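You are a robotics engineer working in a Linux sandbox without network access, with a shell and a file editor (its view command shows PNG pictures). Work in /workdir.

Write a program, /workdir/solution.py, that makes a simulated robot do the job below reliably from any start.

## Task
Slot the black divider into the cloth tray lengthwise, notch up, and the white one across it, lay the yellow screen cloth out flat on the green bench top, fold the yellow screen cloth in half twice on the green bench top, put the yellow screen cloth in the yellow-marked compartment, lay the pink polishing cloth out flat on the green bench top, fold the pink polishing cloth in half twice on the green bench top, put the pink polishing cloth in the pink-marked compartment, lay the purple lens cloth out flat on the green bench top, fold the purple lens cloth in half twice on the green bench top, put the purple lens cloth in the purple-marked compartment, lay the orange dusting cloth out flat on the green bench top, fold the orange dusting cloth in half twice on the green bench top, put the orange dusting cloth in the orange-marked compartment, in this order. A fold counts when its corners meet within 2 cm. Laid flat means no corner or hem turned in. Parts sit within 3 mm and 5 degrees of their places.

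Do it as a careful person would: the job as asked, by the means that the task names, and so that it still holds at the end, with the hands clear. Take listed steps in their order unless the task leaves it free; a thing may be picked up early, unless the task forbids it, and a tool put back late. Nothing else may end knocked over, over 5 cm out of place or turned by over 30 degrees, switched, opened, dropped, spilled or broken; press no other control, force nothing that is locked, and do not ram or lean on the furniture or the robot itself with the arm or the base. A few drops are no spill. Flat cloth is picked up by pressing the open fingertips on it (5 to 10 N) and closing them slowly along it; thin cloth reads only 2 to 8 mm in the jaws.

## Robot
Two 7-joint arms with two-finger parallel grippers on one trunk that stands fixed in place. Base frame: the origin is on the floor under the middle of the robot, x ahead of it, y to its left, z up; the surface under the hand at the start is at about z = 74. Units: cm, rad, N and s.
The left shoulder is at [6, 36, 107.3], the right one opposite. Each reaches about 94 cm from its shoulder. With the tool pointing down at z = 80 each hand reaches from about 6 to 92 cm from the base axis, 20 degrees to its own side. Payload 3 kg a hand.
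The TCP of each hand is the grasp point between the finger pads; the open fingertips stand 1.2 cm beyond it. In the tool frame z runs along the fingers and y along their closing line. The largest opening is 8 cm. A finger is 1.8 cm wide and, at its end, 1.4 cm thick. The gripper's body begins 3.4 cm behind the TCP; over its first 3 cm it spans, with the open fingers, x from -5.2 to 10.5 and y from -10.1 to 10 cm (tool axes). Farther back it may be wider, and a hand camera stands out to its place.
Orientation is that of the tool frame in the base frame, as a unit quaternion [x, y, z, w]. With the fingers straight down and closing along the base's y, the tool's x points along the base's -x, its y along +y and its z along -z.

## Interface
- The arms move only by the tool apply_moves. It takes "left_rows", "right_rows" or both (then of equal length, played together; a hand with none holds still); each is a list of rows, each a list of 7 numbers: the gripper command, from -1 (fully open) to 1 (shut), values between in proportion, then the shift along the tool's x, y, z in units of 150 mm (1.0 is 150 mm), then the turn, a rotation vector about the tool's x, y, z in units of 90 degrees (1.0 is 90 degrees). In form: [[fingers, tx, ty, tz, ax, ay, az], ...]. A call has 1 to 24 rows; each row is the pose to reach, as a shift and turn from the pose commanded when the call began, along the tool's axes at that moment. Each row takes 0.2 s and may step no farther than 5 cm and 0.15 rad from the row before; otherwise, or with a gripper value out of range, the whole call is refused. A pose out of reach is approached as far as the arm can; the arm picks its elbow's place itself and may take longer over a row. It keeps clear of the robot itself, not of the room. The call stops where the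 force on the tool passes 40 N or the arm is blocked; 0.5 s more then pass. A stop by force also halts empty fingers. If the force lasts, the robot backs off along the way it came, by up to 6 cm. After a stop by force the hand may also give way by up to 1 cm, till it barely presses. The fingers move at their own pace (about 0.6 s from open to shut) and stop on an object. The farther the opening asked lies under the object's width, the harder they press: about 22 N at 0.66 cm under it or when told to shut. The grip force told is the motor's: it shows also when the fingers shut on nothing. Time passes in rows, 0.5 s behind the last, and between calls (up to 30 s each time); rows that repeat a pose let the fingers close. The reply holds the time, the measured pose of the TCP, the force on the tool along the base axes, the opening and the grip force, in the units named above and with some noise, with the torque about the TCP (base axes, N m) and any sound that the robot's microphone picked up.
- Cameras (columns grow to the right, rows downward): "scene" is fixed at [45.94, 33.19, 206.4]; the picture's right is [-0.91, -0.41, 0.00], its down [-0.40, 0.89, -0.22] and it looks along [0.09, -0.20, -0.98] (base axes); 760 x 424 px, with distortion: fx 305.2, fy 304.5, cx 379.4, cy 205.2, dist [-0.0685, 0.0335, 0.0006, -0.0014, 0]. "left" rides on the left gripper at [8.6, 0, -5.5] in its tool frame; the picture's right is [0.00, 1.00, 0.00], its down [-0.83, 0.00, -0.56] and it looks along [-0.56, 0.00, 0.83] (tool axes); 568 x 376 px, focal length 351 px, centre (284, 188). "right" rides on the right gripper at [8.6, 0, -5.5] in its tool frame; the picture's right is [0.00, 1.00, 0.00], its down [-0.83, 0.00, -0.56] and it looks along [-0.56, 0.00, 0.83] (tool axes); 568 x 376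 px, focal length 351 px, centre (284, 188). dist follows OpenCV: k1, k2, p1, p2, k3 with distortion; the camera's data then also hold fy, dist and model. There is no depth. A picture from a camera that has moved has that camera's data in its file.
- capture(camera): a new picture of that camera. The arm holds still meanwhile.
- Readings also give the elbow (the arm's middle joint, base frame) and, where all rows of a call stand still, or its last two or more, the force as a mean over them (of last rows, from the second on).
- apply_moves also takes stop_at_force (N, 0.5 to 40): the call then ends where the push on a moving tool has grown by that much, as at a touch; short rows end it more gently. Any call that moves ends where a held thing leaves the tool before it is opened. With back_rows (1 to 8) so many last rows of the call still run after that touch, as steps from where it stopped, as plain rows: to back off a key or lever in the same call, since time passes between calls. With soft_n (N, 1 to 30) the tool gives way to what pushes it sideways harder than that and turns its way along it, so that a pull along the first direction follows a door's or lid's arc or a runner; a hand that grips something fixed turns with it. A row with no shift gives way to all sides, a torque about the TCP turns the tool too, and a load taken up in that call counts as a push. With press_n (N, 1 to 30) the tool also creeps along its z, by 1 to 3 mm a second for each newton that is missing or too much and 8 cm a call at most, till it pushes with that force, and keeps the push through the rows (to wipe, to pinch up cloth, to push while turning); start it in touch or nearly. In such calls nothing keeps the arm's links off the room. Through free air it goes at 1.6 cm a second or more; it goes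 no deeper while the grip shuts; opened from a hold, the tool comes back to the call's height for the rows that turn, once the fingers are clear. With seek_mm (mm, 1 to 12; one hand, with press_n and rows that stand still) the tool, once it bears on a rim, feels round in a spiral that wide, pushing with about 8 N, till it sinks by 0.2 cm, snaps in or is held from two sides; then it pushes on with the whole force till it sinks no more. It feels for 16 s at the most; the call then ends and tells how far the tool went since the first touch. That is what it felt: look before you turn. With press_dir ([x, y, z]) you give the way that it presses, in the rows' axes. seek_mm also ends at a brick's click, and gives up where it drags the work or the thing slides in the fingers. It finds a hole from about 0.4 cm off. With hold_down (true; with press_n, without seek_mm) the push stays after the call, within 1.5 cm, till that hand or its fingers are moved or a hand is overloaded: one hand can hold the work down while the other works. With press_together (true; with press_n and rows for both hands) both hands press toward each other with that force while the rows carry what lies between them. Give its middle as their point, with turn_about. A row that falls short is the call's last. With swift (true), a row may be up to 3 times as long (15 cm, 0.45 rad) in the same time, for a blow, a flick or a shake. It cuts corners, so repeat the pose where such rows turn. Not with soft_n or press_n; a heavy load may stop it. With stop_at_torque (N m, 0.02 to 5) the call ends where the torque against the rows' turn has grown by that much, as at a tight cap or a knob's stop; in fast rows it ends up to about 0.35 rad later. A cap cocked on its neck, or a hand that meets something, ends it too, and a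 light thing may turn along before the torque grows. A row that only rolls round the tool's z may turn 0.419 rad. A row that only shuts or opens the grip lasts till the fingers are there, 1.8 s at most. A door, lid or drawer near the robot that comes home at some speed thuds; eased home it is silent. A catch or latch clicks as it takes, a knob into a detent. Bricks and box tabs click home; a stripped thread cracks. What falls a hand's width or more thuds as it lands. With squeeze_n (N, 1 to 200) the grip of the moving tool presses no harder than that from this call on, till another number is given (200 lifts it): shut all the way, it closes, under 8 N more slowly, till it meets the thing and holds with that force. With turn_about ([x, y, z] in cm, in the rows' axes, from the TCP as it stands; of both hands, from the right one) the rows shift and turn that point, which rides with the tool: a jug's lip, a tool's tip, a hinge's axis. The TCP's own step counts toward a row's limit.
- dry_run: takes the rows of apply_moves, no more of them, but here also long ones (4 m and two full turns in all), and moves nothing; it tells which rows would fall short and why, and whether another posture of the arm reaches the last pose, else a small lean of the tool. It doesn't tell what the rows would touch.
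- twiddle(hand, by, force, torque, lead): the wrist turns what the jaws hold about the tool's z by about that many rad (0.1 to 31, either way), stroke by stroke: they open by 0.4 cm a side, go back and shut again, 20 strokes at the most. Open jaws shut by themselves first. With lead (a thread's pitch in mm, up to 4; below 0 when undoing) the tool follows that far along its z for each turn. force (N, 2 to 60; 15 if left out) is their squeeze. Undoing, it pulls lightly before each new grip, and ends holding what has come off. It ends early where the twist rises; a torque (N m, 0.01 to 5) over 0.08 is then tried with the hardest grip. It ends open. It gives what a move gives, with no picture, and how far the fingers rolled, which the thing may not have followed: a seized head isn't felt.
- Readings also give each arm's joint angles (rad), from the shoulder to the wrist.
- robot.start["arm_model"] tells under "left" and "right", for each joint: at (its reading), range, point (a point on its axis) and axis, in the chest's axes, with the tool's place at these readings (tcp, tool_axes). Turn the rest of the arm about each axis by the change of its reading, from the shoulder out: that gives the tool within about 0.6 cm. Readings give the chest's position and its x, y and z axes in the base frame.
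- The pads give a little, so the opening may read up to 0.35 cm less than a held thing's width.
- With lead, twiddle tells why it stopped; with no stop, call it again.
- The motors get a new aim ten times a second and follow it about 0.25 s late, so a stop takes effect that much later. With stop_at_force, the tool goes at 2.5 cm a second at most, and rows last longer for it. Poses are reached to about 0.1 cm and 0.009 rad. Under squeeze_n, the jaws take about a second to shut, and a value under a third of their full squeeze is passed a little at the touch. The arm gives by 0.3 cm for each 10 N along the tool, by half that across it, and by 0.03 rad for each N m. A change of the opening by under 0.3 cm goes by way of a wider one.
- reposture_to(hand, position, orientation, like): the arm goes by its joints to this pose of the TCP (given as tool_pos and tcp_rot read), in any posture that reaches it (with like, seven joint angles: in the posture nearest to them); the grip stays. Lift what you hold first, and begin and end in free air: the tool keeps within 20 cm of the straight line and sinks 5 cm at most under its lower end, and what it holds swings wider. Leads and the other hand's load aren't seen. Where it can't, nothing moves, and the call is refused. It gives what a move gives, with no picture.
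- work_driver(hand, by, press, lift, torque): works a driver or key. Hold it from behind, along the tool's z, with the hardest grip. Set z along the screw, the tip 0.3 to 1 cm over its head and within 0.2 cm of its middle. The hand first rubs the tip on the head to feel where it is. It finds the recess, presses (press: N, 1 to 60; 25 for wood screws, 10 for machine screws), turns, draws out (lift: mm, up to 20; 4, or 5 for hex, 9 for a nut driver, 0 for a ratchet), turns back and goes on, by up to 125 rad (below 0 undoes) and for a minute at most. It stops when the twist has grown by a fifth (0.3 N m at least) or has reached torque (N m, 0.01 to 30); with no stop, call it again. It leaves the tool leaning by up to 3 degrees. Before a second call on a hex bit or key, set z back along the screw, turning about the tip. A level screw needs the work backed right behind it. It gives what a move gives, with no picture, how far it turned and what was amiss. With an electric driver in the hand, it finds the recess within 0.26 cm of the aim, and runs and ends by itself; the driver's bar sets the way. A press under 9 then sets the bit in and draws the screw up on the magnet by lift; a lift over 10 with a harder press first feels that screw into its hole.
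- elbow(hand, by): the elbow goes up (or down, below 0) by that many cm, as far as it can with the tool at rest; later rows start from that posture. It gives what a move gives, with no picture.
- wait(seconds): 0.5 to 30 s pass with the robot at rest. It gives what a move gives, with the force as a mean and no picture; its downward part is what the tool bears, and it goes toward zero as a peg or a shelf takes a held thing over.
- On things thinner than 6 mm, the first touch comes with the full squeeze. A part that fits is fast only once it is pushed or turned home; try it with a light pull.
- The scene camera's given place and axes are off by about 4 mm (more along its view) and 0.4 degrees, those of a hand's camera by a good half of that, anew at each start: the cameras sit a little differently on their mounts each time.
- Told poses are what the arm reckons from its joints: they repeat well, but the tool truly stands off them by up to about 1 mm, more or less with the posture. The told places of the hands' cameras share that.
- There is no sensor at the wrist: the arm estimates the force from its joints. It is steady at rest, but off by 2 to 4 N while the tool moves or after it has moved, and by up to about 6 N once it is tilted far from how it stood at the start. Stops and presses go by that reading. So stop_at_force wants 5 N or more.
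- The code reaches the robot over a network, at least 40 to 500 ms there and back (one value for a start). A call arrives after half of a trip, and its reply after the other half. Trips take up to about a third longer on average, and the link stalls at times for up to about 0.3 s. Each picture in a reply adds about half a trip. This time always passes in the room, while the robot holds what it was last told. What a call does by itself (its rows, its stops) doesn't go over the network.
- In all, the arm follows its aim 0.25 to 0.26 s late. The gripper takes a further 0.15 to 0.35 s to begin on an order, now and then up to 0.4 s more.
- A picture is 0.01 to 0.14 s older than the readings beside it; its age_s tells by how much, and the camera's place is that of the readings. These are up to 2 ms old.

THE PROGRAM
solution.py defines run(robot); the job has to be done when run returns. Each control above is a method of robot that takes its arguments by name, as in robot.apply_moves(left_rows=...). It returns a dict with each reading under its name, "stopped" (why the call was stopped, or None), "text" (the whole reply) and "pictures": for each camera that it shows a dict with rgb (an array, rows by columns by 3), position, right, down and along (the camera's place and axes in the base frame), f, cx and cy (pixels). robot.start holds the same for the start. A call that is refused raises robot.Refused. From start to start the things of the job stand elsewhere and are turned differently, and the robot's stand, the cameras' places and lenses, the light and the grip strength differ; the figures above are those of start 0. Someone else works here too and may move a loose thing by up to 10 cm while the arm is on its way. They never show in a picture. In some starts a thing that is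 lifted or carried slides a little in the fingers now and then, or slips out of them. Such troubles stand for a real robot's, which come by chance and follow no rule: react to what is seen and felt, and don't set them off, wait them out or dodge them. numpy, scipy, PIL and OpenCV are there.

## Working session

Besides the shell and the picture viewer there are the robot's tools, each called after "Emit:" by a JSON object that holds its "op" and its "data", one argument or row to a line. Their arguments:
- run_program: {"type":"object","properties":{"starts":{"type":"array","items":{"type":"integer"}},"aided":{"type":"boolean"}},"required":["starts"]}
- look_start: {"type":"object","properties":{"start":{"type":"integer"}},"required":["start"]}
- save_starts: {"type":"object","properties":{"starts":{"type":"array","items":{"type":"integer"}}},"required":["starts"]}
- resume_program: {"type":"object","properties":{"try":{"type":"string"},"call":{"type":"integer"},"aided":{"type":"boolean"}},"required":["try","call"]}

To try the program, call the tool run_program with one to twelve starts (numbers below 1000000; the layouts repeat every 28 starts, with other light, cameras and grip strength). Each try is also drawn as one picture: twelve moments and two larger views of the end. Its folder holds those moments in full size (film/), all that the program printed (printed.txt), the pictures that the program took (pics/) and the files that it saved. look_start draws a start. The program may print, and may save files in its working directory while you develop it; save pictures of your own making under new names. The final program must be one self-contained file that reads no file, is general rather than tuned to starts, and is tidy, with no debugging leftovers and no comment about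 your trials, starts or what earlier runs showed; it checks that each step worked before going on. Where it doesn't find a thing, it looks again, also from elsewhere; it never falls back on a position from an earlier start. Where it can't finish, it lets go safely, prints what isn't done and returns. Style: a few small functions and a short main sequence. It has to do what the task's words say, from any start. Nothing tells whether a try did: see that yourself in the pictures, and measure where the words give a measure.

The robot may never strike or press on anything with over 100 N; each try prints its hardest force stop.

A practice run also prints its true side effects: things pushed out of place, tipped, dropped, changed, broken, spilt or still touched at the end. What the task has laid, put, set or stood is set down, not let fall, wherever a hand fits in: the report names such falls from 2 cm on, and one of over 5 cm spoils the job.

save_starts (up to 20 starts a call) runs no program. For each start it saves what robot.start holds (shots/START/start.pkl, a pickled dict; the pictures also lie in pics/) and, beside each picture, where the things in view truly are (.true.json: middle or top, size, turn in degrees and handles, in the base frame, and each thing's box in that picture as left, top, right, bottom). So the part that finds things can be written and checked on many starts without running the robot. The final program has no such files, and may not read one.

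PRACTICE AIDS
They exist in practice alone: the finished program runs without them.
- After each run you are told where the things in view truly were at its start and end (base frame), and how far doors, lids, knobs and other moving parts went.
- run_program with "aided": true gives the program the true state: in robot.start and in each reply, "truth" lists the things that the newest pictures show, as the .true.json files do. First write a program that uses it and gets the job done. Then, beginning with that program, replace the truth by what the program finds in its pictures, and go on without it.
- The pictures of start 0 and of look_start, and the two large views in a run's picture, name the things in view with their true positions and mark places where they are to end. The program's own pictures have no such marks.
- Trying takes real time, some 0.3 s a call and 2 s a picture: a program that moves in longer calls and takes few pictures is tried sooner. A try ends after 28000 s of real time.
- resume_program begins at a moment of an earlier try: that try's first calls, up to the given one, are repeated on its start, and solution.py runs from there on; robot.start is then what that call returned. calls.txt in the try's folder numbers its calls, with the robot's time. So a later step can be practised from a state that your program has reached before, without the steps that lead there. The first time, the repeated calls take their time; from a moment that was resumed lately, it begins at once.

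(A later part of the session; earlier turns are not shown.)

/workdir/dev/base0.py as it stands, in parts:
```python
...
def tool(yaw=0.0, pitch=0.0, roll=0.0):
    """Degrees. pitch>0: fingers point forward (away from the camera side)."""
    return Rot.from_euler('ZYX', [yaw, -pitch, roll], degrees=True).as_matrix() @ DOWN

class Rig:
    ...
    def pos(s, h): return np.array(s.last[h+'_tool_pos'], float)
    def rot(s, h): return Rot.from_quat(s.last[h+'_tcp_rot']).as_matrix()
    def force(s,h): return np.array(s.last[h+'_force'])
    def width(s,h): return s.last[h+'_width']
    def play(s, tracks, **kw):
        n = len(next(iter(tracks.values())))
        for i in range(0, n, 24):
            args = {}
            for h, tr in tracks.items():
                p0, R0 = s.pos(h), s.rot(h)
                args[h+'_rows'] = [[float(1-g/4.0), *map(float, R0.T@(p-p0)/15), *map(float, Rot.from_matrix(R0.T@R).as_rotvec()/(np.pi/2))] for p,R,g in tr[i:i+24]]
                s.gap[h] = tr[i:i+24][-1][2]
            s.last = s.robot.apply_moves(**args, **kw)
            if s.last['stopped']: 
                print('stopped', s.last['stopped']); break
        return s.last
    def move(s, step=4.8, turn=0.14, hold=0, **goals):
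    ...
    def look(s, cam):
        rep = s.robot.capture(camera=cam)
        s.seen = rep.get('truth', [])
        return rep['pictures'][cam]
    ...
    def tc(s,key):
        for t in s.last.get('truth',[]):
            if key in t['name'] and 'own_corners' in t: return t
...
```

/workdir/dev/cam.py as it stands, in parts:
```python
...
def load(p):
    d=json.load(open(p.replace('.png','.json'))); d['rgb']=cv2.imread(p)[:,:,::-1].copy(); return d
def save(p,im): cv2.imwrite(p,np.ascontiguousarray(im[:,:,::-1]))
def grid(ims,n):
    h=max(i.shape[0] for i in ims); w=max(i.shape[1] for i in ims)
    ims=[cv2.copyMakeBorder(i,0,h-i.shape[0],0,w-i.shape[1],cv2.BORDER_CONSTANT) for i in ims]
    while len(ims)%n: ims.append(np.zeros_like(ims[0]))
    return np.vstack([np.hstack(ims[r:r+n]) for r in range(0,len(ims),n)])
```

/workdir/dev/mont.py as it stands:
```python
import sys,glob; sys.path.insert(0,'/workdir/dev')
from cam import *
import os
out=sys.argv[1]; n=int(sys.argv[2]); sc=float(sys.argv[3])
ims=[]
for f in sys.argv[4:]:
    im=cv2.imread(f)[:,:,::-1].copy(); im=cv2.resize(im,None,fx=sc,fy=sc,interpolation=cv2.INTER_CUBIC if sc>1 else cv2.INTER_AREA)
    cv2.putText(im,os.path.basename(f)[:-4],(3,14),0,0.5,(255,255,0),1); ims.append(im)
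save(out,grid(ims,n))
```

```bash
cd /workdir; cat > dev/vis0.py <<'E'
BENCH_Z = 74.0
HUES = {'yellow': (36, 68), 'pink': (305, 358), 'purple': (235, 290), 'orange': (5, 33), 'green': (125, 195)}
def unit(v): 
    v=np.asarray(v,float); return v/np.linalg.norm(v,axis=-1,keepdims=True)
def heading(v): return np.degrees(np.arctan2(v[1],v[0]))
def wrap(a,span=360): return (a+span/2)%span-span/2
def dirn(a): return np.array([np.cos(np.radians(a)),np.sin(np.radians(a))])
def project(pic, P):
    P=np.asarray(P,float); d=P-np.array(pic['position'])
    x=d@np.array(pic['right']); y=d@np.array(pic['down']); z=d@np.array(pic['along'])
    z=np.maximum(z,1e-3); x=x/z; y=y/z
    if pic.get('dist') is not None:
        k1,k2,p1,p2,k3=pic['dist']; r2=x*x+y*y; k=1+k1*r2+k2*r2**2+k3*r2**3
        x,y=x*k+2*p1*x*y+p2*(r2+2*x*x), y*k+p1*(r2+2*y*y)+2*p2*x*y
    return np.stack([pic['f']*x+pic['cx']-0.5, pic.get('fy',pic['f'])*y+pic['cy']-0.5],-1)
def rays(pic, uv):
    K=np.array([[pic['f'],0,pic['cx']-0.5],[0,pic.get('fy',pic['f']),pic['cy']-0.5],[0,0,1]],float)
    d=pic.get('dist'); d=np.zeros(5) if d is None else np.array(d,float)
    n=cv2.undistortPoints(np.asarray(uv,float).reshape(-1,1,2),K,d).reshape(-1,2)
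    return n[:,:1]*np.array(pic['right'])+n[:,1:]*np.array(pic['down'])+np.array(pic['along'])
def on_plane(pic, uv, z):
    d=rays(pic,uv); o=np.array(pic['position'])
    return (o+d*((z-o[2])/np.minimum(d[:,2],-1e-3))[:,None])[:,:2]
def hue_mask(rgb,colour,sat=0.22):
    hsv=cv2.cvtColor(cv2.GaussianBlur(rgb,(0,0),1.0).astype(np.float32)/255,cv2.COLOR_RGB2HSV)
    lo,hi=HUES[colour]
    return (hsv[...,0]>lo)&(hsv[...,0]<hi)&(hsv[...,1]>sat)&(hsv[...,1]*hsv[...,2]>0.035)
def cloth_mask(pic,colour):
    rgb=pic['rgb']
    core=cv2.morphologyEx(hue_mask(rgb,colour).astype(np.uint8),cv2.MORPH_OPEN,np.ones((4,4),np.uint8))
    green=hue_mask(rgb,'green')
    if core.sum()<30 or green.sum()<30: return core
    mix=np.linalg.pinv(np.array([np.median(rgb[core>0],0),np.median(rgb[green],0)],float))
    ab=cv2.GaussianBlur(rgb.astype(np.float32),(0,0),0.6)@mix
    near=cv2.dilate(core,np.ones((7,7),np.uint8))>0
    m=near&(ab[...,0]>ab[...,1])&(ab[...,0]>0.12)
    return m.astype(np.uint8)
def outline(pic,colour,near=None,z=BENCH_Z+0.15):
    cs,_=cv2.findContours(cloth_mask(pic,colour),cv2.RETR_EXTERNAL,cv2.CHAIN_APPROX_NONE)
    cs=[on_plane(pic,c[:,0],z).astype(np.float32) for c in cs if len(c)>30]
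    if near is not None: cs=[c for c in cs if cv2.pointPolygonTest(c,tuple(map(float,near)),True)>-6]
    return max(cs,key=cv2.contourArea) if cs else None
def resample(c,step=0.1):
    c=np.vstack([c,c[:1]]); s=np.r_[0,np.cumsum(np.linalg.norm(np.diff(c,axis=0),axis=1))]
    t=np.arange(0,s[-1],step); return np.stack([np.interp(t,s,c[:,0]),np.interp(t,s,c[:,1])],1)
def corner_near(c,p,reach=2.5,arm=25):
    c=resample(c); a=unit(np.roll(c,arm,0)-c); b=unit(np.roll(c,-arm,0)-c)
    sc=(a*b).sum(1)-10*(np.linalg.norm(c-p,axis=1)>reach); i=np.argmax(sc)
    return c[i],unit(a[i]+b[i]),np.degrees(np.arccos(np.clip(a[i]@b[i],-1,1)))
def log(*a):
    with open('log.txt','a') as f: print(*a,file=f)
np.set_printoptions(precision=2,suppress=True,linewidth=200)
E
sed -i "s/print('stopped', s.last\['stopped'\]); break/break/" dev/base0.py
cat > dev/e3.py <<'E'
def run(robot):
    r = Rig(robot)
    v={50.36:0,52.29:1,67.05:2}[robot.start['left_tool_pos'][0]]
    # inset, g0, angle, F, rows
    tests=[[(1.5,5.5,0,7,10),(2.0,6.5,0,7,10),(2.5,8,0,7,10),(2.0,6.5,0,4,10),(2.0,6.5,0,7,4),(1.0,5,0,7,8),(2.0,6.5,0,2,8),(2,6.5,0,0,8),(2.0,6.5,20,7,10),(1.5,5.5,0,7,1)],
           [(2.5,4,0,7,10),(3,4,0,7,10),(3.5,4,0,7,10),(2.0,3,0,7,10),(3,2.5,0,7,10),(3,4,0,4,10),(3,4,0,7,4),(3,4,0,10,10),(3,4,0,2,10),(3,1.5,0,7,6)],
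           [(2,4,45,7,10),(3,4,45,7,10),(2,6,45,7,10),(4,3,45,7,10),(2,5,90,7,10),(1,4,90,7,10),(3.5,4,90,7,10),(0,5,90,7,10),(2,4,45,4,10),(1.5,6,45,7,5)]][v]
    r.move(right=([42,-32,100],tool(0,0)))
    d=unit([-1,-0.2])
    for k,(inset,g0,ang,F,n) in enumerate(tests):
        c=np.array(r.tc('orange')['own_corners'][3])
        yaw=wrap(heading(d),180)
        r.move(left=([c[0]+1,c[1],85],tool(yaw),8))
        o=outline(r.look('left'),'orange',c[:2])
        tip,d,a=corner_near(o,c[:2])
        p=tip+inset*d; R=tool(wrap(heading(d)+ang,180))
        r.move(left=[([*p,78],R,g0),([*p,75.7],)],hold=1)
        t0=r.last['t']
        if F: r.play({'left':[(np.r_[p,75.7],R,g) for g in [g0,g0,g0,g0,*np.linspace(g0,0,n+1)[1:]]]},press_n=F)
        else: r.play({'left':[(np.r_[p,75.2],R,g) for g in [g0,g0,*np.linspace(g0,0,n+1)[1:]]]})
        s1=r.last['stopped']; w1=r.width('left'); z1=r.pos('left')[2]; f1=r.force('left')[2]; dt=r.last['t']-t0
        r.move(left=([*(p+2*d),81],),step=2)
        s2=r.last['stopped']
        c2=np.array(r.tc('orange')['own_corners'][3])
        log((inset,g0,ang,F,n),'err',tip-c[:2],'cz',c[2],f'ang {a:.0f} z {z1} F {f1} dt {dt:.1f} w {w1}->{r.width("left")}', R.T@(c2-r.pos('left')), (s1 or '')[:70], '|',(s2 or '')[:50])
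        r.look('left')
        r.move(left=[([*p,77],),([*(p-0.7*d),75.7],)],step=2)
        r.move(left=[(None,None,4),(None,None,4),([*(p-1*d),78],),([*p,84],)])
E
cat dev/base0.py dev/vis0.py dev/e3.py > solution.py
```

```text
(no output)
```

Emit:
{"op": "run_program", "data": {
  "starts": [0,12,17],
  "aided": true
}}

```text
start 0: the program ran to its end; ended at 152 s after 81 calls; force stops 5, the hardest at 40 N; side effects: none; picture: runs/007_start0/film.png
truly, at the start (base frame, cm): black divider middle [67.7, -9.7, 76.5], turned -82.0 degrees; white divider middle [72.9, -8.9, 76.5], turned -82.0 degrees; yellow screen cloth middle [35.2, 27.4, 75.7], its own corners [[38.9, 26.5, 74.1], [34.3, 35.1, 74.1], [31.3, 21.8, 74.6], [36.6, 16.1, 74.2]], 22% lying open; green bench top top [63.0, 2.5, 74.0], turned 90.0 degrees; yellow-marked compartment top [36.3, -22.8, 74.4], turned -90.0 degrees; pink polishing cloth middle [37.8, 51.6, 75.8], its own corners [[39.9, 44.9, 74.1], [32.3, 53.0, 74.1], [33.4, 63.5, 74.1], [42.4, 48.2, 74.2]], 38% lying open; pink-marked compartment top [53.7, -22.8, 74.4], turned -90.0 degrees; purple lens cloth middle [61.0, 49.8, 75.4], its own corners [[62.9, 53.8, 74.1], [56.7, 59.9, 74.1], [47.9, 46.8, 76.1], [59.7, 43.5, 74.1]], 40% lying open; purple-marked compartment top [36.3, -39.2, 74.4], turned -90.0 degrees; orange dusting cloth middle [63.4, 23.1, 75.5], its own corners [[59.5, 16.4, 74.1], [54.2, 22.7, 74.1], [57.7, 34.4, 74.2], [76.5, 25.1, 74.1]], 42% lying open; orange-marked compartment top [53.7, -39.2, 74.4], turned -90.0 degrees; cloth tray middle [45.0, -31.0, 76.0], turned -90.0 degrees; divider stand middle [70.3, -9.3, 75.0], turned -82.0 degrees
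truly, at the end (base frame, cm): black divider middle [67.7, -9.7, 76.5], turned -82.0 degrees; white divider middle [72.9, -8.9, 76.5], turned -82.0 degrees; yellow screen cloth middle [35.2, 27.4, 75.7], its own corners [[38.9, 26.5, 74.1], [34.3, 35.1, 74.1], [31.3, 21.8, 74.6], [36.6, 16.1, 74.2]], 22% lying open; green bench top top [63.0, 2.5, 74.0], turned 90.0 degrees; yellow-marked compartment top [36.3, -22.8, 74.4], turned -90.0 degrees; pink polishing cloth middle [37.8, 51.6, 75.8], its own corners [[39.9, 44.9, 74.1], [32.3, 53.0, 74.1], [33.4, 63.5, 74.1], [42.4, 48.2, 74.2]], 38% lying open; pink-marked compartment top [53.7, -22.8, 74.4], turned -90.0 degrees; purple lens cloth middle [61.0, 49.8, 75.4], its own corners [[62.9, 53.8, 74.1], [56.7, 59.9, 74.1], [47.9, 46.8, 76.1], [59.7, 43.5, 74.1]], 40% lying open; purple-marked compartment top [36.3, -39.2, 74.4], turned -90.0 degrees; orange dusting cloth middle [65.9, 25.2, 75.4], its own corners [[63.4, 16.0, 76.6], [56.4, 18.9, 74.1], [58.1, 34.7, 74.4], [76.2, 35.9, 74.9]], 43% lying open; orange-marked compartment top [53.7, -39.2, 74.4], turned -90.0 degrees; cloth tray middle [45.0, -31.0, 76.0], turned -90.0 degrees; divider stand middle [70.3, -9.3, 75.0], turned -82.0 degrees

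start 12: the program ran to its end; ended at 170 s after 81 calls; force stops 1, the hardest at 40 N; side effects: none; picture: runs/007_start12/film.png
truly, at the start (base frame, cm): black divider middle [68.8, -0.5, 76.5], turned -89.0 degrees; white divider middle [74.0, -0.4, 76.5], turned -89.0 degrees; yellow screen cloth middle [35.2, 27.4, 75.7], its own corners [[38.9, 26.5, 74.1], [34.3, 35.1, 74.1], [31.3, 21.8, 74.6], [36.6, 16.1, 74.2]], 22% lying open; green bench top top [63.0, 2.5, 74.0], turned 90.0 degrees; yellow-marked compartment top [36.3, -22.8, 74.4], turned -90.0 degrees; pink polishing cloth middle [37.9, 51.6, 75.8], its own corners [[39.9, 44.9, 74.1], [32.4, 53.0, 74.1], [33.5, 63.5, 74.1], [42.5, 48.2, 74.2]], 38% lying open; pink-marked compartment top [53.7, -22.8, 74.4], turned -90.0 degrees; purple lens cloth middle [63.2, 50.3, 75.3], its own corners [[65.6, 53.7, 74.1], [60.1, 61.3, 74.1], [49.9, 46.6, 74.1], [62.9, 42.6, 74.1]], 43% lying open; orange dusting cloth middle [66.4, 24.8, 75.4], its own corners [[63.5, 17.2, 74.4], [58.8, 23.2, 74.1], [59.0, 36.1, 74.6], [78.7, 28.7, 74.2]], 43% lying open; orange-marked compartment top [53.7, -39.2, 74.4], turned -90.0 degrees; cloth tray middle [45.0, -31.0, 76.0], turned -90.0 degrees; divider stand middle [71.4, -0.4, 75.0], turned -89.0 degrees
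truly, at the end (base frame, cm): black divider middle [68.8, -0.5, 76.5], turned -89.0 degrees; white divider middle [74.0, -0.4, 76.5], turned -89.0 degrees; yellow screen cloth middle [35.2, 27.4, 75.7], its own corners [[38.9, 26.5, 74.1], [34.3, 35.1, 74.1], [31.3, 21.8, 74.6], [36.6, 16.1, 74.2]], 22% lying open; green bench top top [63.0, 2.5, 74.0], turned 90.0 degrees; yellow-marked compartment top [36.3, -22.8, 74.4], turned -90.0 degrees; pink polishing cloth middle [37.9, 51.6, 75.8], its own corners [[39.9, 44.9, 74.1], [32.4, 53.0, 74.1], [33.5, 63.5, 74.1], [42.5, 48.2, 74.2]], 38% lying open; pink-marked compartment top [53.7, -22.8, 74.4], turned -90.0 degrees; purple lens cloth middle [63.2, 50.3, 75.3], its own corners [[65.6, 53.7, 74.1], [60.1, 61.3, 74.1], [49.9, 46.6, 74.1], [62.9, 42.6, 74.1]], 43% lying open; purple-marked compartment top [36.3, -39.2, 74.4], turned -90.0 degrees; orange dusting cloth middle [71.5, 26.8, 75.0], its own corners [[71.8, 16.2, 74.1], [62.7, 18.0, 74.1], [64.4, 38.4, 74.3], [80.6, 33.8, 74.1]], 46% lying open; orange-marked compartment top [53.7, -39.2, 74.4], turned -90.0 degrees; cloth tray middle [45.0, -31.0, 76.0], turned -90.0 degrees; divider stand middle [71.4, -0.4, 75.0], turned -89.0 degrees

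start 17: the program ran to its end; ended at 177 s after 81 calls; force stops 0; side effects: none; picture: runs/007_start17/film.png
truly, at the start (base frame, cm): black divider middle [68.6, -7.6, 76.5], turned -95.0 degrees; white divider middle [73.8, -8.0, 76.5], turned -95.0 degrees; yellow screen cloth middle [35.2, 27.4, 75.7], its own corners [[38.9, 26.5, 74.1], [34.3, 35.1, 74.1], [31.3, 21.8, 74.6], [36.6, 16.1, 74.2]], 22% lying open; green bench top top [63.0, 2.5, 74.0], turned 90.0 degrees; yellow-marked compartment top [36.3, -22.8, 74.4], turned -90.0 degrees; pink polishing cloth middle [37.9, 51.6, 75.8], its own corners [[39.9, 44.9, 74.1], [32.4, 53.0, 74.1], [33.5, 63.5, 74.1], [42.5, 48.2, 74.2]], 38% lying open; pink-marked compartment top [53.7, -22.8, 74.4], turned -90.0 degrees; purple lens cloth middle [60.6, 54.2, 75.7], its own corners [[62.8, 56.2, 74.1], [56.8, 64.9, 75.6], [55.6, 56.0, 76.1], [62.6, 47.1, 74.1]], 36% lying open; purple-marked compartment top [36.3, -39.2, 74.4], turned -90.0 degrees; orange dusting cloth middle [63.7, 23.3, 75.4], its own corners [[61.2, 16.1, 74.3], [57.1, 21.6, 74.1], [53.0, 31.2, 74.2], [75.2, 29.0, 74.1]], 42% lying open; orange-marked compartment top [53.7, -39.2, 74.4], turned -90.0 degrees; cloth tray middle [45.0, -31.0, 76.0], turned -90.0 degrees; divider stand middle [71.2, -7.8, 75.0], turned -95.0 degrees
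truly, at the end (base frame, cm): black divider middle [68.6, -7.6, 76.5], turned -95.0 degrees; white divider middle [73.8, -8.0, 76.5], turned -95.0 degrees; yellow screen cloth middle [35.2, 27.4, 75.7], its own corners [[38.9, 26.5, 74.1], [34.3, 35.1, 74.1], [31.3, 21.8, 74.6], [36.6, 16.1, 74.2]], 22% lying open; green bench top top [63.0, 2.5, 74.0], turned 90.0 degrees; yellow-marked compartment top [36.3, -22.8, 74.4], turned -90.0 degrees; pink polishing cloth middle [37.9, 51.6, 75.8], its own corners [[39.9, 44.9, 74.1], [32.4, 53.0, 74.1], [33.5, 63.5, 74.1], [42.5, 48.2, 74.2]], 38% lying open; pink-marked compartment top [53.7, -22.8, 74.4], turned -90.0 degrees; purple lens cloth middle [60.6, 54.2, 75.7], its own corners [[62.8, 56.2, 74.1], [56.8, 64.9, 75.6], [55.6, 56.0, 76.1], [62.6, 47.1, 74.1]], 36% lying open; purple-marked compartment top [36.3, -39.2, 74.4], turned -90.0 degrees; orange dusting cloth middle [72.8, 25.1, 74.9], its own corners [[70.5, 13.4, 74.1], [62.7, 15.0, 74.1], [66.0, 39.0, 74.3], [88.5, 30.5, 74.6]], 66% lying open; orange-marked compartment top [53.7, -39.2, 74.4], turned -90.0 degrees; cloth tray middle [45.0, -31.0, 76.0], turned -90.0 degrees; divider stand middle [71.2, -7.8, 75.0], turned -95.0 degrees
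```

```bash
cd /workdir; ds=$(ls -d runs/* | tail -3); for d in $ds; do ls $d; cat $d/log.txt; done;  python3 dev/mont.py view/a.png 8 0.38 $(for d in $ds; do ls $d/pics/*.png; done | grep -v '/000_' | grep -v scene)
```

```text
calls.txt
film
film.png
log.txt
pics
printed.txt
solution.py
(1.5, 5.5, 0, 7, 10) err [-0.25  0.03] cz 74.1 ang 96 z 75.18 F 1.9 dt 2.1 w 4.68->0.2 [-1.75 -0.02  1.51] stopped in row 5 (left hand): the force on the tool passed its limit a | 
(2.0, 6.5, 0, 7, 10) err [-0.31 -0.  ] cz 74.1 ang 91 z 75.31 F 7.2 dt 4.3 w 0.2->0.2 [-2.11 -0.13 -0.94]  | 
(2.5, 8, 0, 7, 10) err [-2.4  -0.21] cz 74.2 ang 30 z 75.16 F 0.4 dt 2.8 w 4.75->0.0 [ 2.21 -0.62  6.8 ] stopped in row 8 (left hand): the force on the tool passed its limit a | 
(2.0, 6.5, 0, 4, 10) err [-0.39 -0.1 ] cz 74.1 ang 102 z 75.32 F 4.6 dt 4.4 w 0.2->0.2 [-2.14 -0.07 -0.95]  | 
(2.0, 6.5, 0, 7, 4) err [-0.19 -0.01] cz 74.5 ang 80 z 75.18 F 7.4 dt 4.4 w 0.2->0.2 [-1.52 -0.04  0.17]  | 
(1.0, 5, 0, 7, 8) err [-0.13 -0.03] cz 74.4 ang 94 z 75.17 F 0.7 dt 2.3 w 4.39->0.16 [-0.53  0.03  0.81] stopped in row 5 (left hand): the force on the tool passed its limit a | 
(2.0, 6.5, 0, 2, 8) err [-0.26  0.01] cz 74.4 ang 90 z 75.35 F 2.7 dt 5.8 w 0.93->0.9 [-2.18  0.12  1.58]  | 
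(2, 6.5, 0, 0, 8) err [-0.06  0.1 ] cz 74.7 ang 82 z 75.21 F 1.1 dt 4.3 w 0.2->0.2 [-1.15 -0.03  0.51]  | 
(2.0, 6.5, 20, 7, 10) err [0.12 0.07] cz 75.0 ang 84 z 75.18 F 0.2 dt 2.3 w 6.22->0.0 [-3.64 -1.5   6.15] stopped in row 5 (left hand): the force on the tool passed its limit a | 
(1.5, 5.5, 0, 7, 1) err [-0.27 -0.03] cz 74.1 ang 96 z 75.27 F 0.8 dt 2.3 w 2.49->0.2 [-1.31 -0.06 -0.33] stopped in row 5 (left hand): the force on the tool passed its limit a | 
calls.txt
film
film.png
log.txt
pics
printed.txt
solution.py
(2.5, 4, 0, 7, 10) err [-0.09 -0.06] cz 74.2 ang 92 z 75.3 F 7.5 dt 9.0 w 0.07->0.0 [-4.71 -0.    6.33]  | 
(3, 4, 0, 7, 10) err [-0.18 -0.13] cz 74.2 ang 76 z 75.31 F 5.9 dt 3.9 w 0.24->0.24 [-2.39  0.7  -0.37]  | 
(3.5, 4, 0, 7, 10) err [ 0.51 -0.25] cz 75.5 ang 73 z 75.27 F 6.9 dt 4.0 w 0.82->0.31 [-2.42 -0.77 -0.31]  | 
(2.0, 3, 0, 7, 10) err [ 0.13 -0.4 ] cz 75.1 ang 70 z 75.14 F -0.5 dt 2.1 w 3.81->0.41 [-1.   -0.09 -1.12] stopped in row 6 (left hand): the force on the tool passed its limit a | 
(3, 2.5, 0, 7, 10) err [ 0.03 -0.34] cz 74.9 ang 65 z 75.35 F 6.8 dt 9.8 w 0.17->0.17 [-0.9  -0.5   3.64]  | 
(3, 4, 0, 4, 10) err [ 0.71 -0.91] cz 74.1 ang 86 z 75.92 F 6.3 dt 10.3 w 0.54->0.37 [-1.92  1.01  1.38]  | 
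(3, 4, 0, 7, 4) err [-0.66 -0.63] cz 74.4 ang 88 z 75.36 F 6.7 dt 7.9 w 0.41->0.34 [-1.65  0.1   3.86]  | 
(3, 4, 0, 10, 10) err [ 2.43 -0.48] cz 74.1 ang 79 z 75.48 F 9.9 dt 4.1 w 0.71->0.65 [-0.26  0.93  2.77]  | 
(3, 4, 0, 2, 10) err [ 0.55 -2.4 ] cz 74.1 ang 82 z 75.6 F 2.1 dt 5.1 w 0.51->0.51 [-0.65  2.08  1.55]  | 
(3, 1.5, 0, 7, 6) err [-0.03 -0.4 ] cz 74.3 ang 115 z 75.66 F 6.5 dt 3.9 w 0.0->0.0 [-5.62 -0.25  6.53]  | 
calls.txt
film
film.png
log.txt
pics
printed.txt
solution.py
(2, 4, 45, 7, 10) err [ 0.27 -0.28] cz 74.1 ang 99 z 75.34 F 8.5 dt 8.2 w 0.29->0.29 [-1.1  -0.1   1.19]  | 
(3, 4, 45, 7, 10) err [ 0.49 -0.28] cz 74.7 ang 97 z 75.35 F 7.1 dt 8.6 w 0.36->0.25 [-1.37 -0.09 -0.02]  | 
(2, 6, 45, 7, 10) err [0.55 0.09] cz 74.8 ang 110 z 75.36 F 6.3 dt 4.4 w 0.94->0.94 [-0.9  -0.44  0.5 ]  | 
(4, 3, 45, 7, 10) err [ 0.87 -0.12] cz 75.5 ang 87 z 75.41 F 6.8 dt 6.6 w 0.0->0.0 [-4.03 -2.83  6.39]  | 
(2, 5, 90, 7, 10) err [0.31 0.03] cz 74.1 ang 116 z 75.35 F 6.3 dt 6.2 w 0.22->0.22 [ 0.41 -0.04  0.03]  | 
(1, 4, 90, 7, 10) err [0.33 0.27] cz 74.5 ang 123 z 75.34 F 6.6 dt 9.1 w 0.25->0.25 [-0.08  0.08  0.26]  | 
(3.5, 4, 90, 7, 10) err [0.35 0.78] cz 74.9 ang 131 z 75.37 F 7.3 dt 8.4 w 0.29->0.29 [-1.14  0.88  2.48]  | 
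(0, 5, 90, 7, 10) err [ 0.19 -0.18] cz 74.1 ang 110 z 75.34 F 7.3 dt 5.1 w 0.18->0.18 [ 0.41 -0.02 -1.31]  | 
(2, 4, 45, 4, 10) err [ 1.25 -0.12] cz 76.1 ang 103 z 75.43 F 3.9 dt 8.2 w 0.22->0.22 [-0.81  0.01 -0.7 ]  | 
(1.5, 6, 45, 7, 5) err [ 0.36 -0.16] cz 74.3 ang 101 z 75.36 F 5.6 dt 8.5 w 0.29->0.29 [-0.79 -0.02 -0.41]  | 
```

View /workdir/view/a.png

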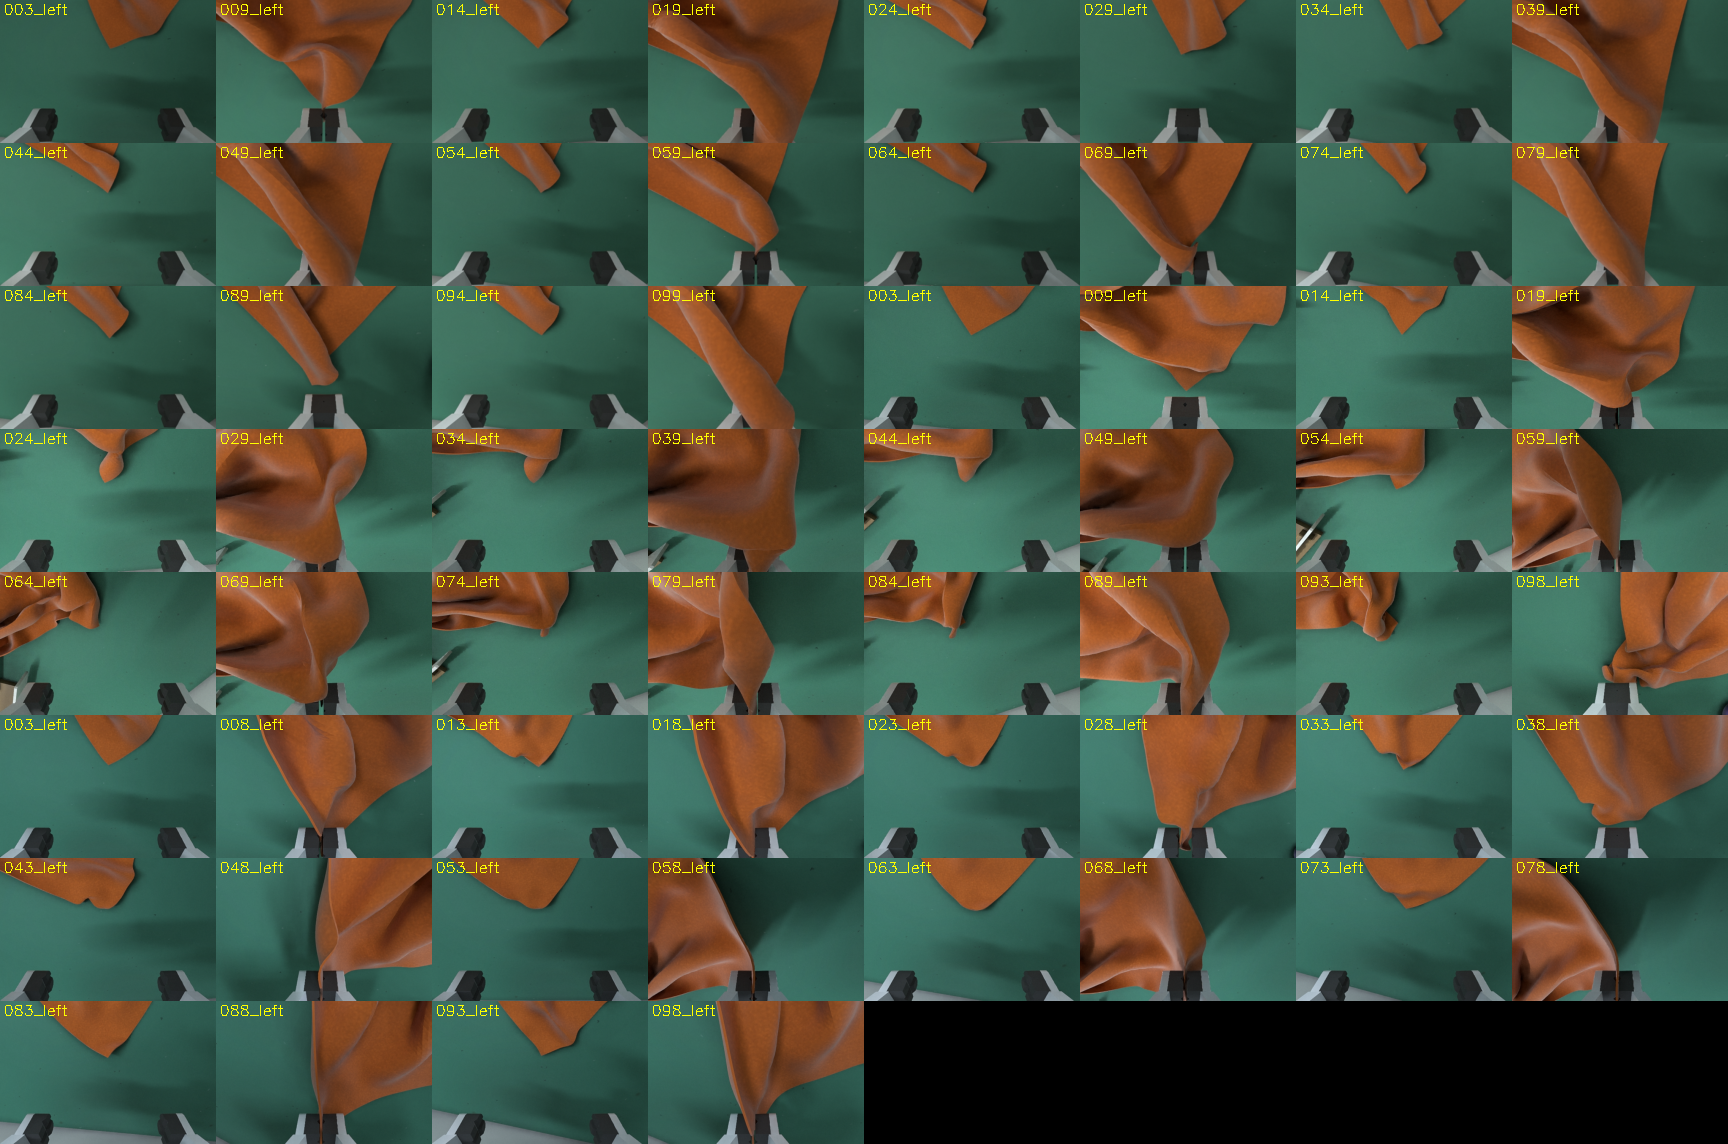

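```bash
cd /workdir
cat > dev/cl0.py <<'E'
SH={'left':np.array([6,36.]),'right':np.array([6,-36.])}
def perp(v): return np.array([-v[1],v[0]])
def near_yaw(h,p,yaw,span=180):
    mid=heading(np.asarray(p)[:2]-SH[h])+(-45 if h=='left' else 45)
    return mid+wrap(yaw-mid,span)
def survey(r,W,col,tag=''):
    R=tool(-90,-28); cam=np.array([W[0],W[1]+3,120.])
    r.move(left=(cam-R@[8.6,0,-5.5],R,8),right=([W[0]-3,W[1]-36,96],tool(80),8),hold=1)
    pic=r.look('left'); t=r.tc(col)
    REC.append(dict(pic=pic,truth=t,col=col,tag=tag,W=W)); pickle.dump(REC,open('rec.pkl','wb'))
    o=outline(pic,col)
    log(tag,col,'t',r.last['t'],'area %.0f'%cv2.contourArea(o),t and (t['lies_open'],t['top_z'],t['own_corners']))
    return o
REC=[]
def pinch(r,spots,g0=5,F=6,n=8,z=75.6):
    r.move(**{h:([*p,82],tool(y),g0) for h,(p,y) in spots.items()})
    r.move(**{h:([*p,z],tool(y),g0) for h,(p,y) in spots.items()},step=2.5,hold=1)
    t0=r.last['t']
    r.play({h:[(np.r_[p,z],tool(y),g) for g in [g0,g0,g0,*np.linspace(g0,0,n+1)[1:]]] for h,(p,y) in spots.items()},press_n=F)
    s=r.last['stopped']; w=[(r.width(h),float(r.pos(h)[2]),float(r.force(h)[2])) for h in spots]; dt=r.last['t']-t0
    if s: r.move(**{h:(None,None,0) for h in spots},hold=2)
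    log('  pinch %.1f'%dt,w,(s or '')[:80])
def grips(r,col,hs):
    t=r.tc(col); out=[]
    for h in hs:
        d=(np.array(t['own_corners'])-r.pos(h))@r.rot(h) if t else np.zeros((1,3))
        out.append((r.width(h),d[np.argmin(np.linalg.norm(d,axis=1))]))
    log('  grips',out,(r.last['stopped'] or '')[:60])
def lay_path(end,u,H,run):
    return [np.r_[end-u*run,75+H+1],np.r_[end-u*(run-7),75+H-4],np.r_[end-u*3.5,78],np.r_[end,76.0]]
def release(r,hs,u):
    r.move(**{h:[(None,None,2),(None,None,4),(None,None,4),(r.pos(h)+[*(u*1.5),1.5],),(r.pos(h)+[*(u*3),7],)] for h in hs},step=3)
def one_hand(r,W,col,p,n,L,g0=5,H=None,z=75.6):
    y=near_yaw('left',p,heading(n)+90)
    pinch(r,{'left':(p,y)},g0,z=z)
    H=H or L*1.35
    u=np.array([0,1.]); y2=near_yaw('left',W,y+wrap(heading(-u)-heading(n)),360)
    end=W+u*(H/2); path=lay_path(end,u,H,H+1)
    r.move(left=[([*p,80],),([*(p+(W-p)*0.2),path[0][2]-4],tool((y+y2)/2)),(path[0]+[0,0,3],tool(y2))],step=4,hold=2)
    grips(r,col,['left'])
    r.move(left=[(q,) for q in path],step=3)
    release(r,['left'],u)
def two_hands(r,W,col,a,b,n,L,g0=5):
    if (a-b)@unit([-0.15,1])<0: a,b=b,a
    y=near_yaw('left',a,heading(b-a),360); d=np.linalg.norm(a-b)
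    pinch(r,{'left':(a,y),'right':(b,y+180)},g0)
    turn=-90-y; u=-np.round(dirn(heading(n)+turn)); m=(a+b)/2
    path=lay_path(W+u*(L/2-1),u,L-1,L+4)
    def both(c,yaw): 
        e=np.r_[dirn(yaw),0]*d/2
        return (c-e,tool(yaw)),(c+e,tool(yaw+180))
    def go(pts,**k): 
        l,rr=zip(*[both(np.array(c),w) for c,w in pts]); r.move(left=list(l),right=list(rr),**k)
    top=path[0]+[0,0,2]; mid=np.r_[m+n*6,top[2]]
    go([(np.r_[m+n,80],y),(mid,y)]+[(mid+(top-mid)*k/4,y+turn*k/4) for k in (1,2,3,4)],step=4,hold=3)
    grips(r,col,['left','right'])
    go([(q,-90) for q in path],step=3)
    release(r,['left','right'],u)
def runs_from(o,c):
    """straight runs of the outline that start at corner c"""
    o=resample(o); tip,bis,ang=corner_near(o,c,1.5); i=np.argmin(np.linalg.norm(o-tip,axis=1)); out=[]
    for s in (1,-1):
        q=np.roll(o,-i,0)[::s][:320]; best=20
        for k in range(20,len(q),3):
            e=unit(q[k]-tip)
            if np.abs((q[:k]-tip)@perp(e)).max()>0.5+0.035*np.linalg.norm(q[k]-tip): break
            best=k
        e=unit(q[best]-tip); n=perp(e)*np.sign(perp(e)@bis)
        k=np.argmax((q[:best]-tip)@(e-1.5*n)); e=unit(q[k]-tip); n=perp(e)*np.sign(perp(e)@bis)
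        out.append((np.linalg.norm(q[k]-tip),tip,e,n,ang))
    return out
def toss(r,col,to):
    c=np.array(r.tc(col)['centre'][:2])+[0,-1]
    pinch(r,{'left':(c,0 if col!='pink' else 80)},6,z=76.2)
    r.move(left=[([*c,98],),([*to,98],tool(0)),([*to,82],)]); r.move(left=[(None,None,8),(None,),([*to,98],)])
def flatten(r,W,col,L,A=0.3,g0=5,n_it=6):
    for it in range(n_it):
        o=survey(r,W,col,f'it{it}'); t=r.tc(col)
        if t['lies_open']>0.96: return True
        cand=[]
        for c in np.array(t['own_corners'])[:,:2]:
            if abs(cv2.pointPolygonTest(o,tuple(map(float,c)),True))<1.0: cand+=[x for x in runs_from(o,c) if x[4]<120 and x[0]<L+1.5]
        l,tip,e,n,ang=max(cand,key=lambda x:x[0]-0.15*abs(x[4]-90))
        log('  run',round(l,1),tip,e,round(ang))
        if l>15: two_hands(r,W,col,tip+e*1.3+n*A,tip+e*(l-1.3)+n*A,n,L,g0)
        else: one_hand(r,W,col,tip+e*max(1.3,min(l-3,L/2))+n*A,n,L,g0,H=L*1.2)
E
cat > dev/e4.py <<'E'
def run(robot):
    r = Rig(robot)
    v={50.36:0,52.29:1,67.05:2,64.28:3}[robot.start['left_tool_pos'][0]]
    col=['yellow','pink','purple','orange'][v]
    W=np.array([44.,6]); L=[23,26,26,26][v]
    T={c:r.tc(c) for c in ['yellow','pink','purple','orange']}
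    r.move(right=([35,-45,100],tool(45,0)))
    if v<3: toss(r,'orange',[80,33])
    if v>0: toss(r,'yellow',[54,-20])
    c=np.array(T[col]['centre'][:2])+[0,-5]
    one_hand(r,W,col,c,np.array([0,1.]),L,6,H=L*1.1,z=76)
    flatten(r,W,col,L)
E
cat > dev/showrec.py <<'E'
import sys,glob; sys.path.insert(0,'/workdir/dev')
from cam import *
n=int(sys.argv[1]); res=float(sys.argv[2]); ims=[]
for d in sys.argv[3:]:
    for e in pickle.load(open(d+'/rec.pkl','rb')):
        W=e['W']; S=21
        im=top(e['pic'],W[0]-S,W[0]+S,W[1]-S,W[1]+S,res)
        im=np.clip(im*1.4,0,255).astype(np.uint8)
        if e['truth']:
            for c in e['truth']['own_corners']: cv2.circle(im,(int((W[1]+S-c[1])/res),int((W[0]+S-c[0])/res)),3,(255,255,255),1)
        cv2.putText(im,f"{d.split('start')[-1]} {e['tag']} {e['truth']['lies_open'] if e['truth'] else ''}",(2,12),0,0.45,(255,255,255),1); ims.append(im)
save('/workdir/view/a.png',grid(ims,n))
E
cat dev/base0.py dev/vis0.py dev/cl0.py dev/e4.py > solution.py
```

```text
(no output)
```

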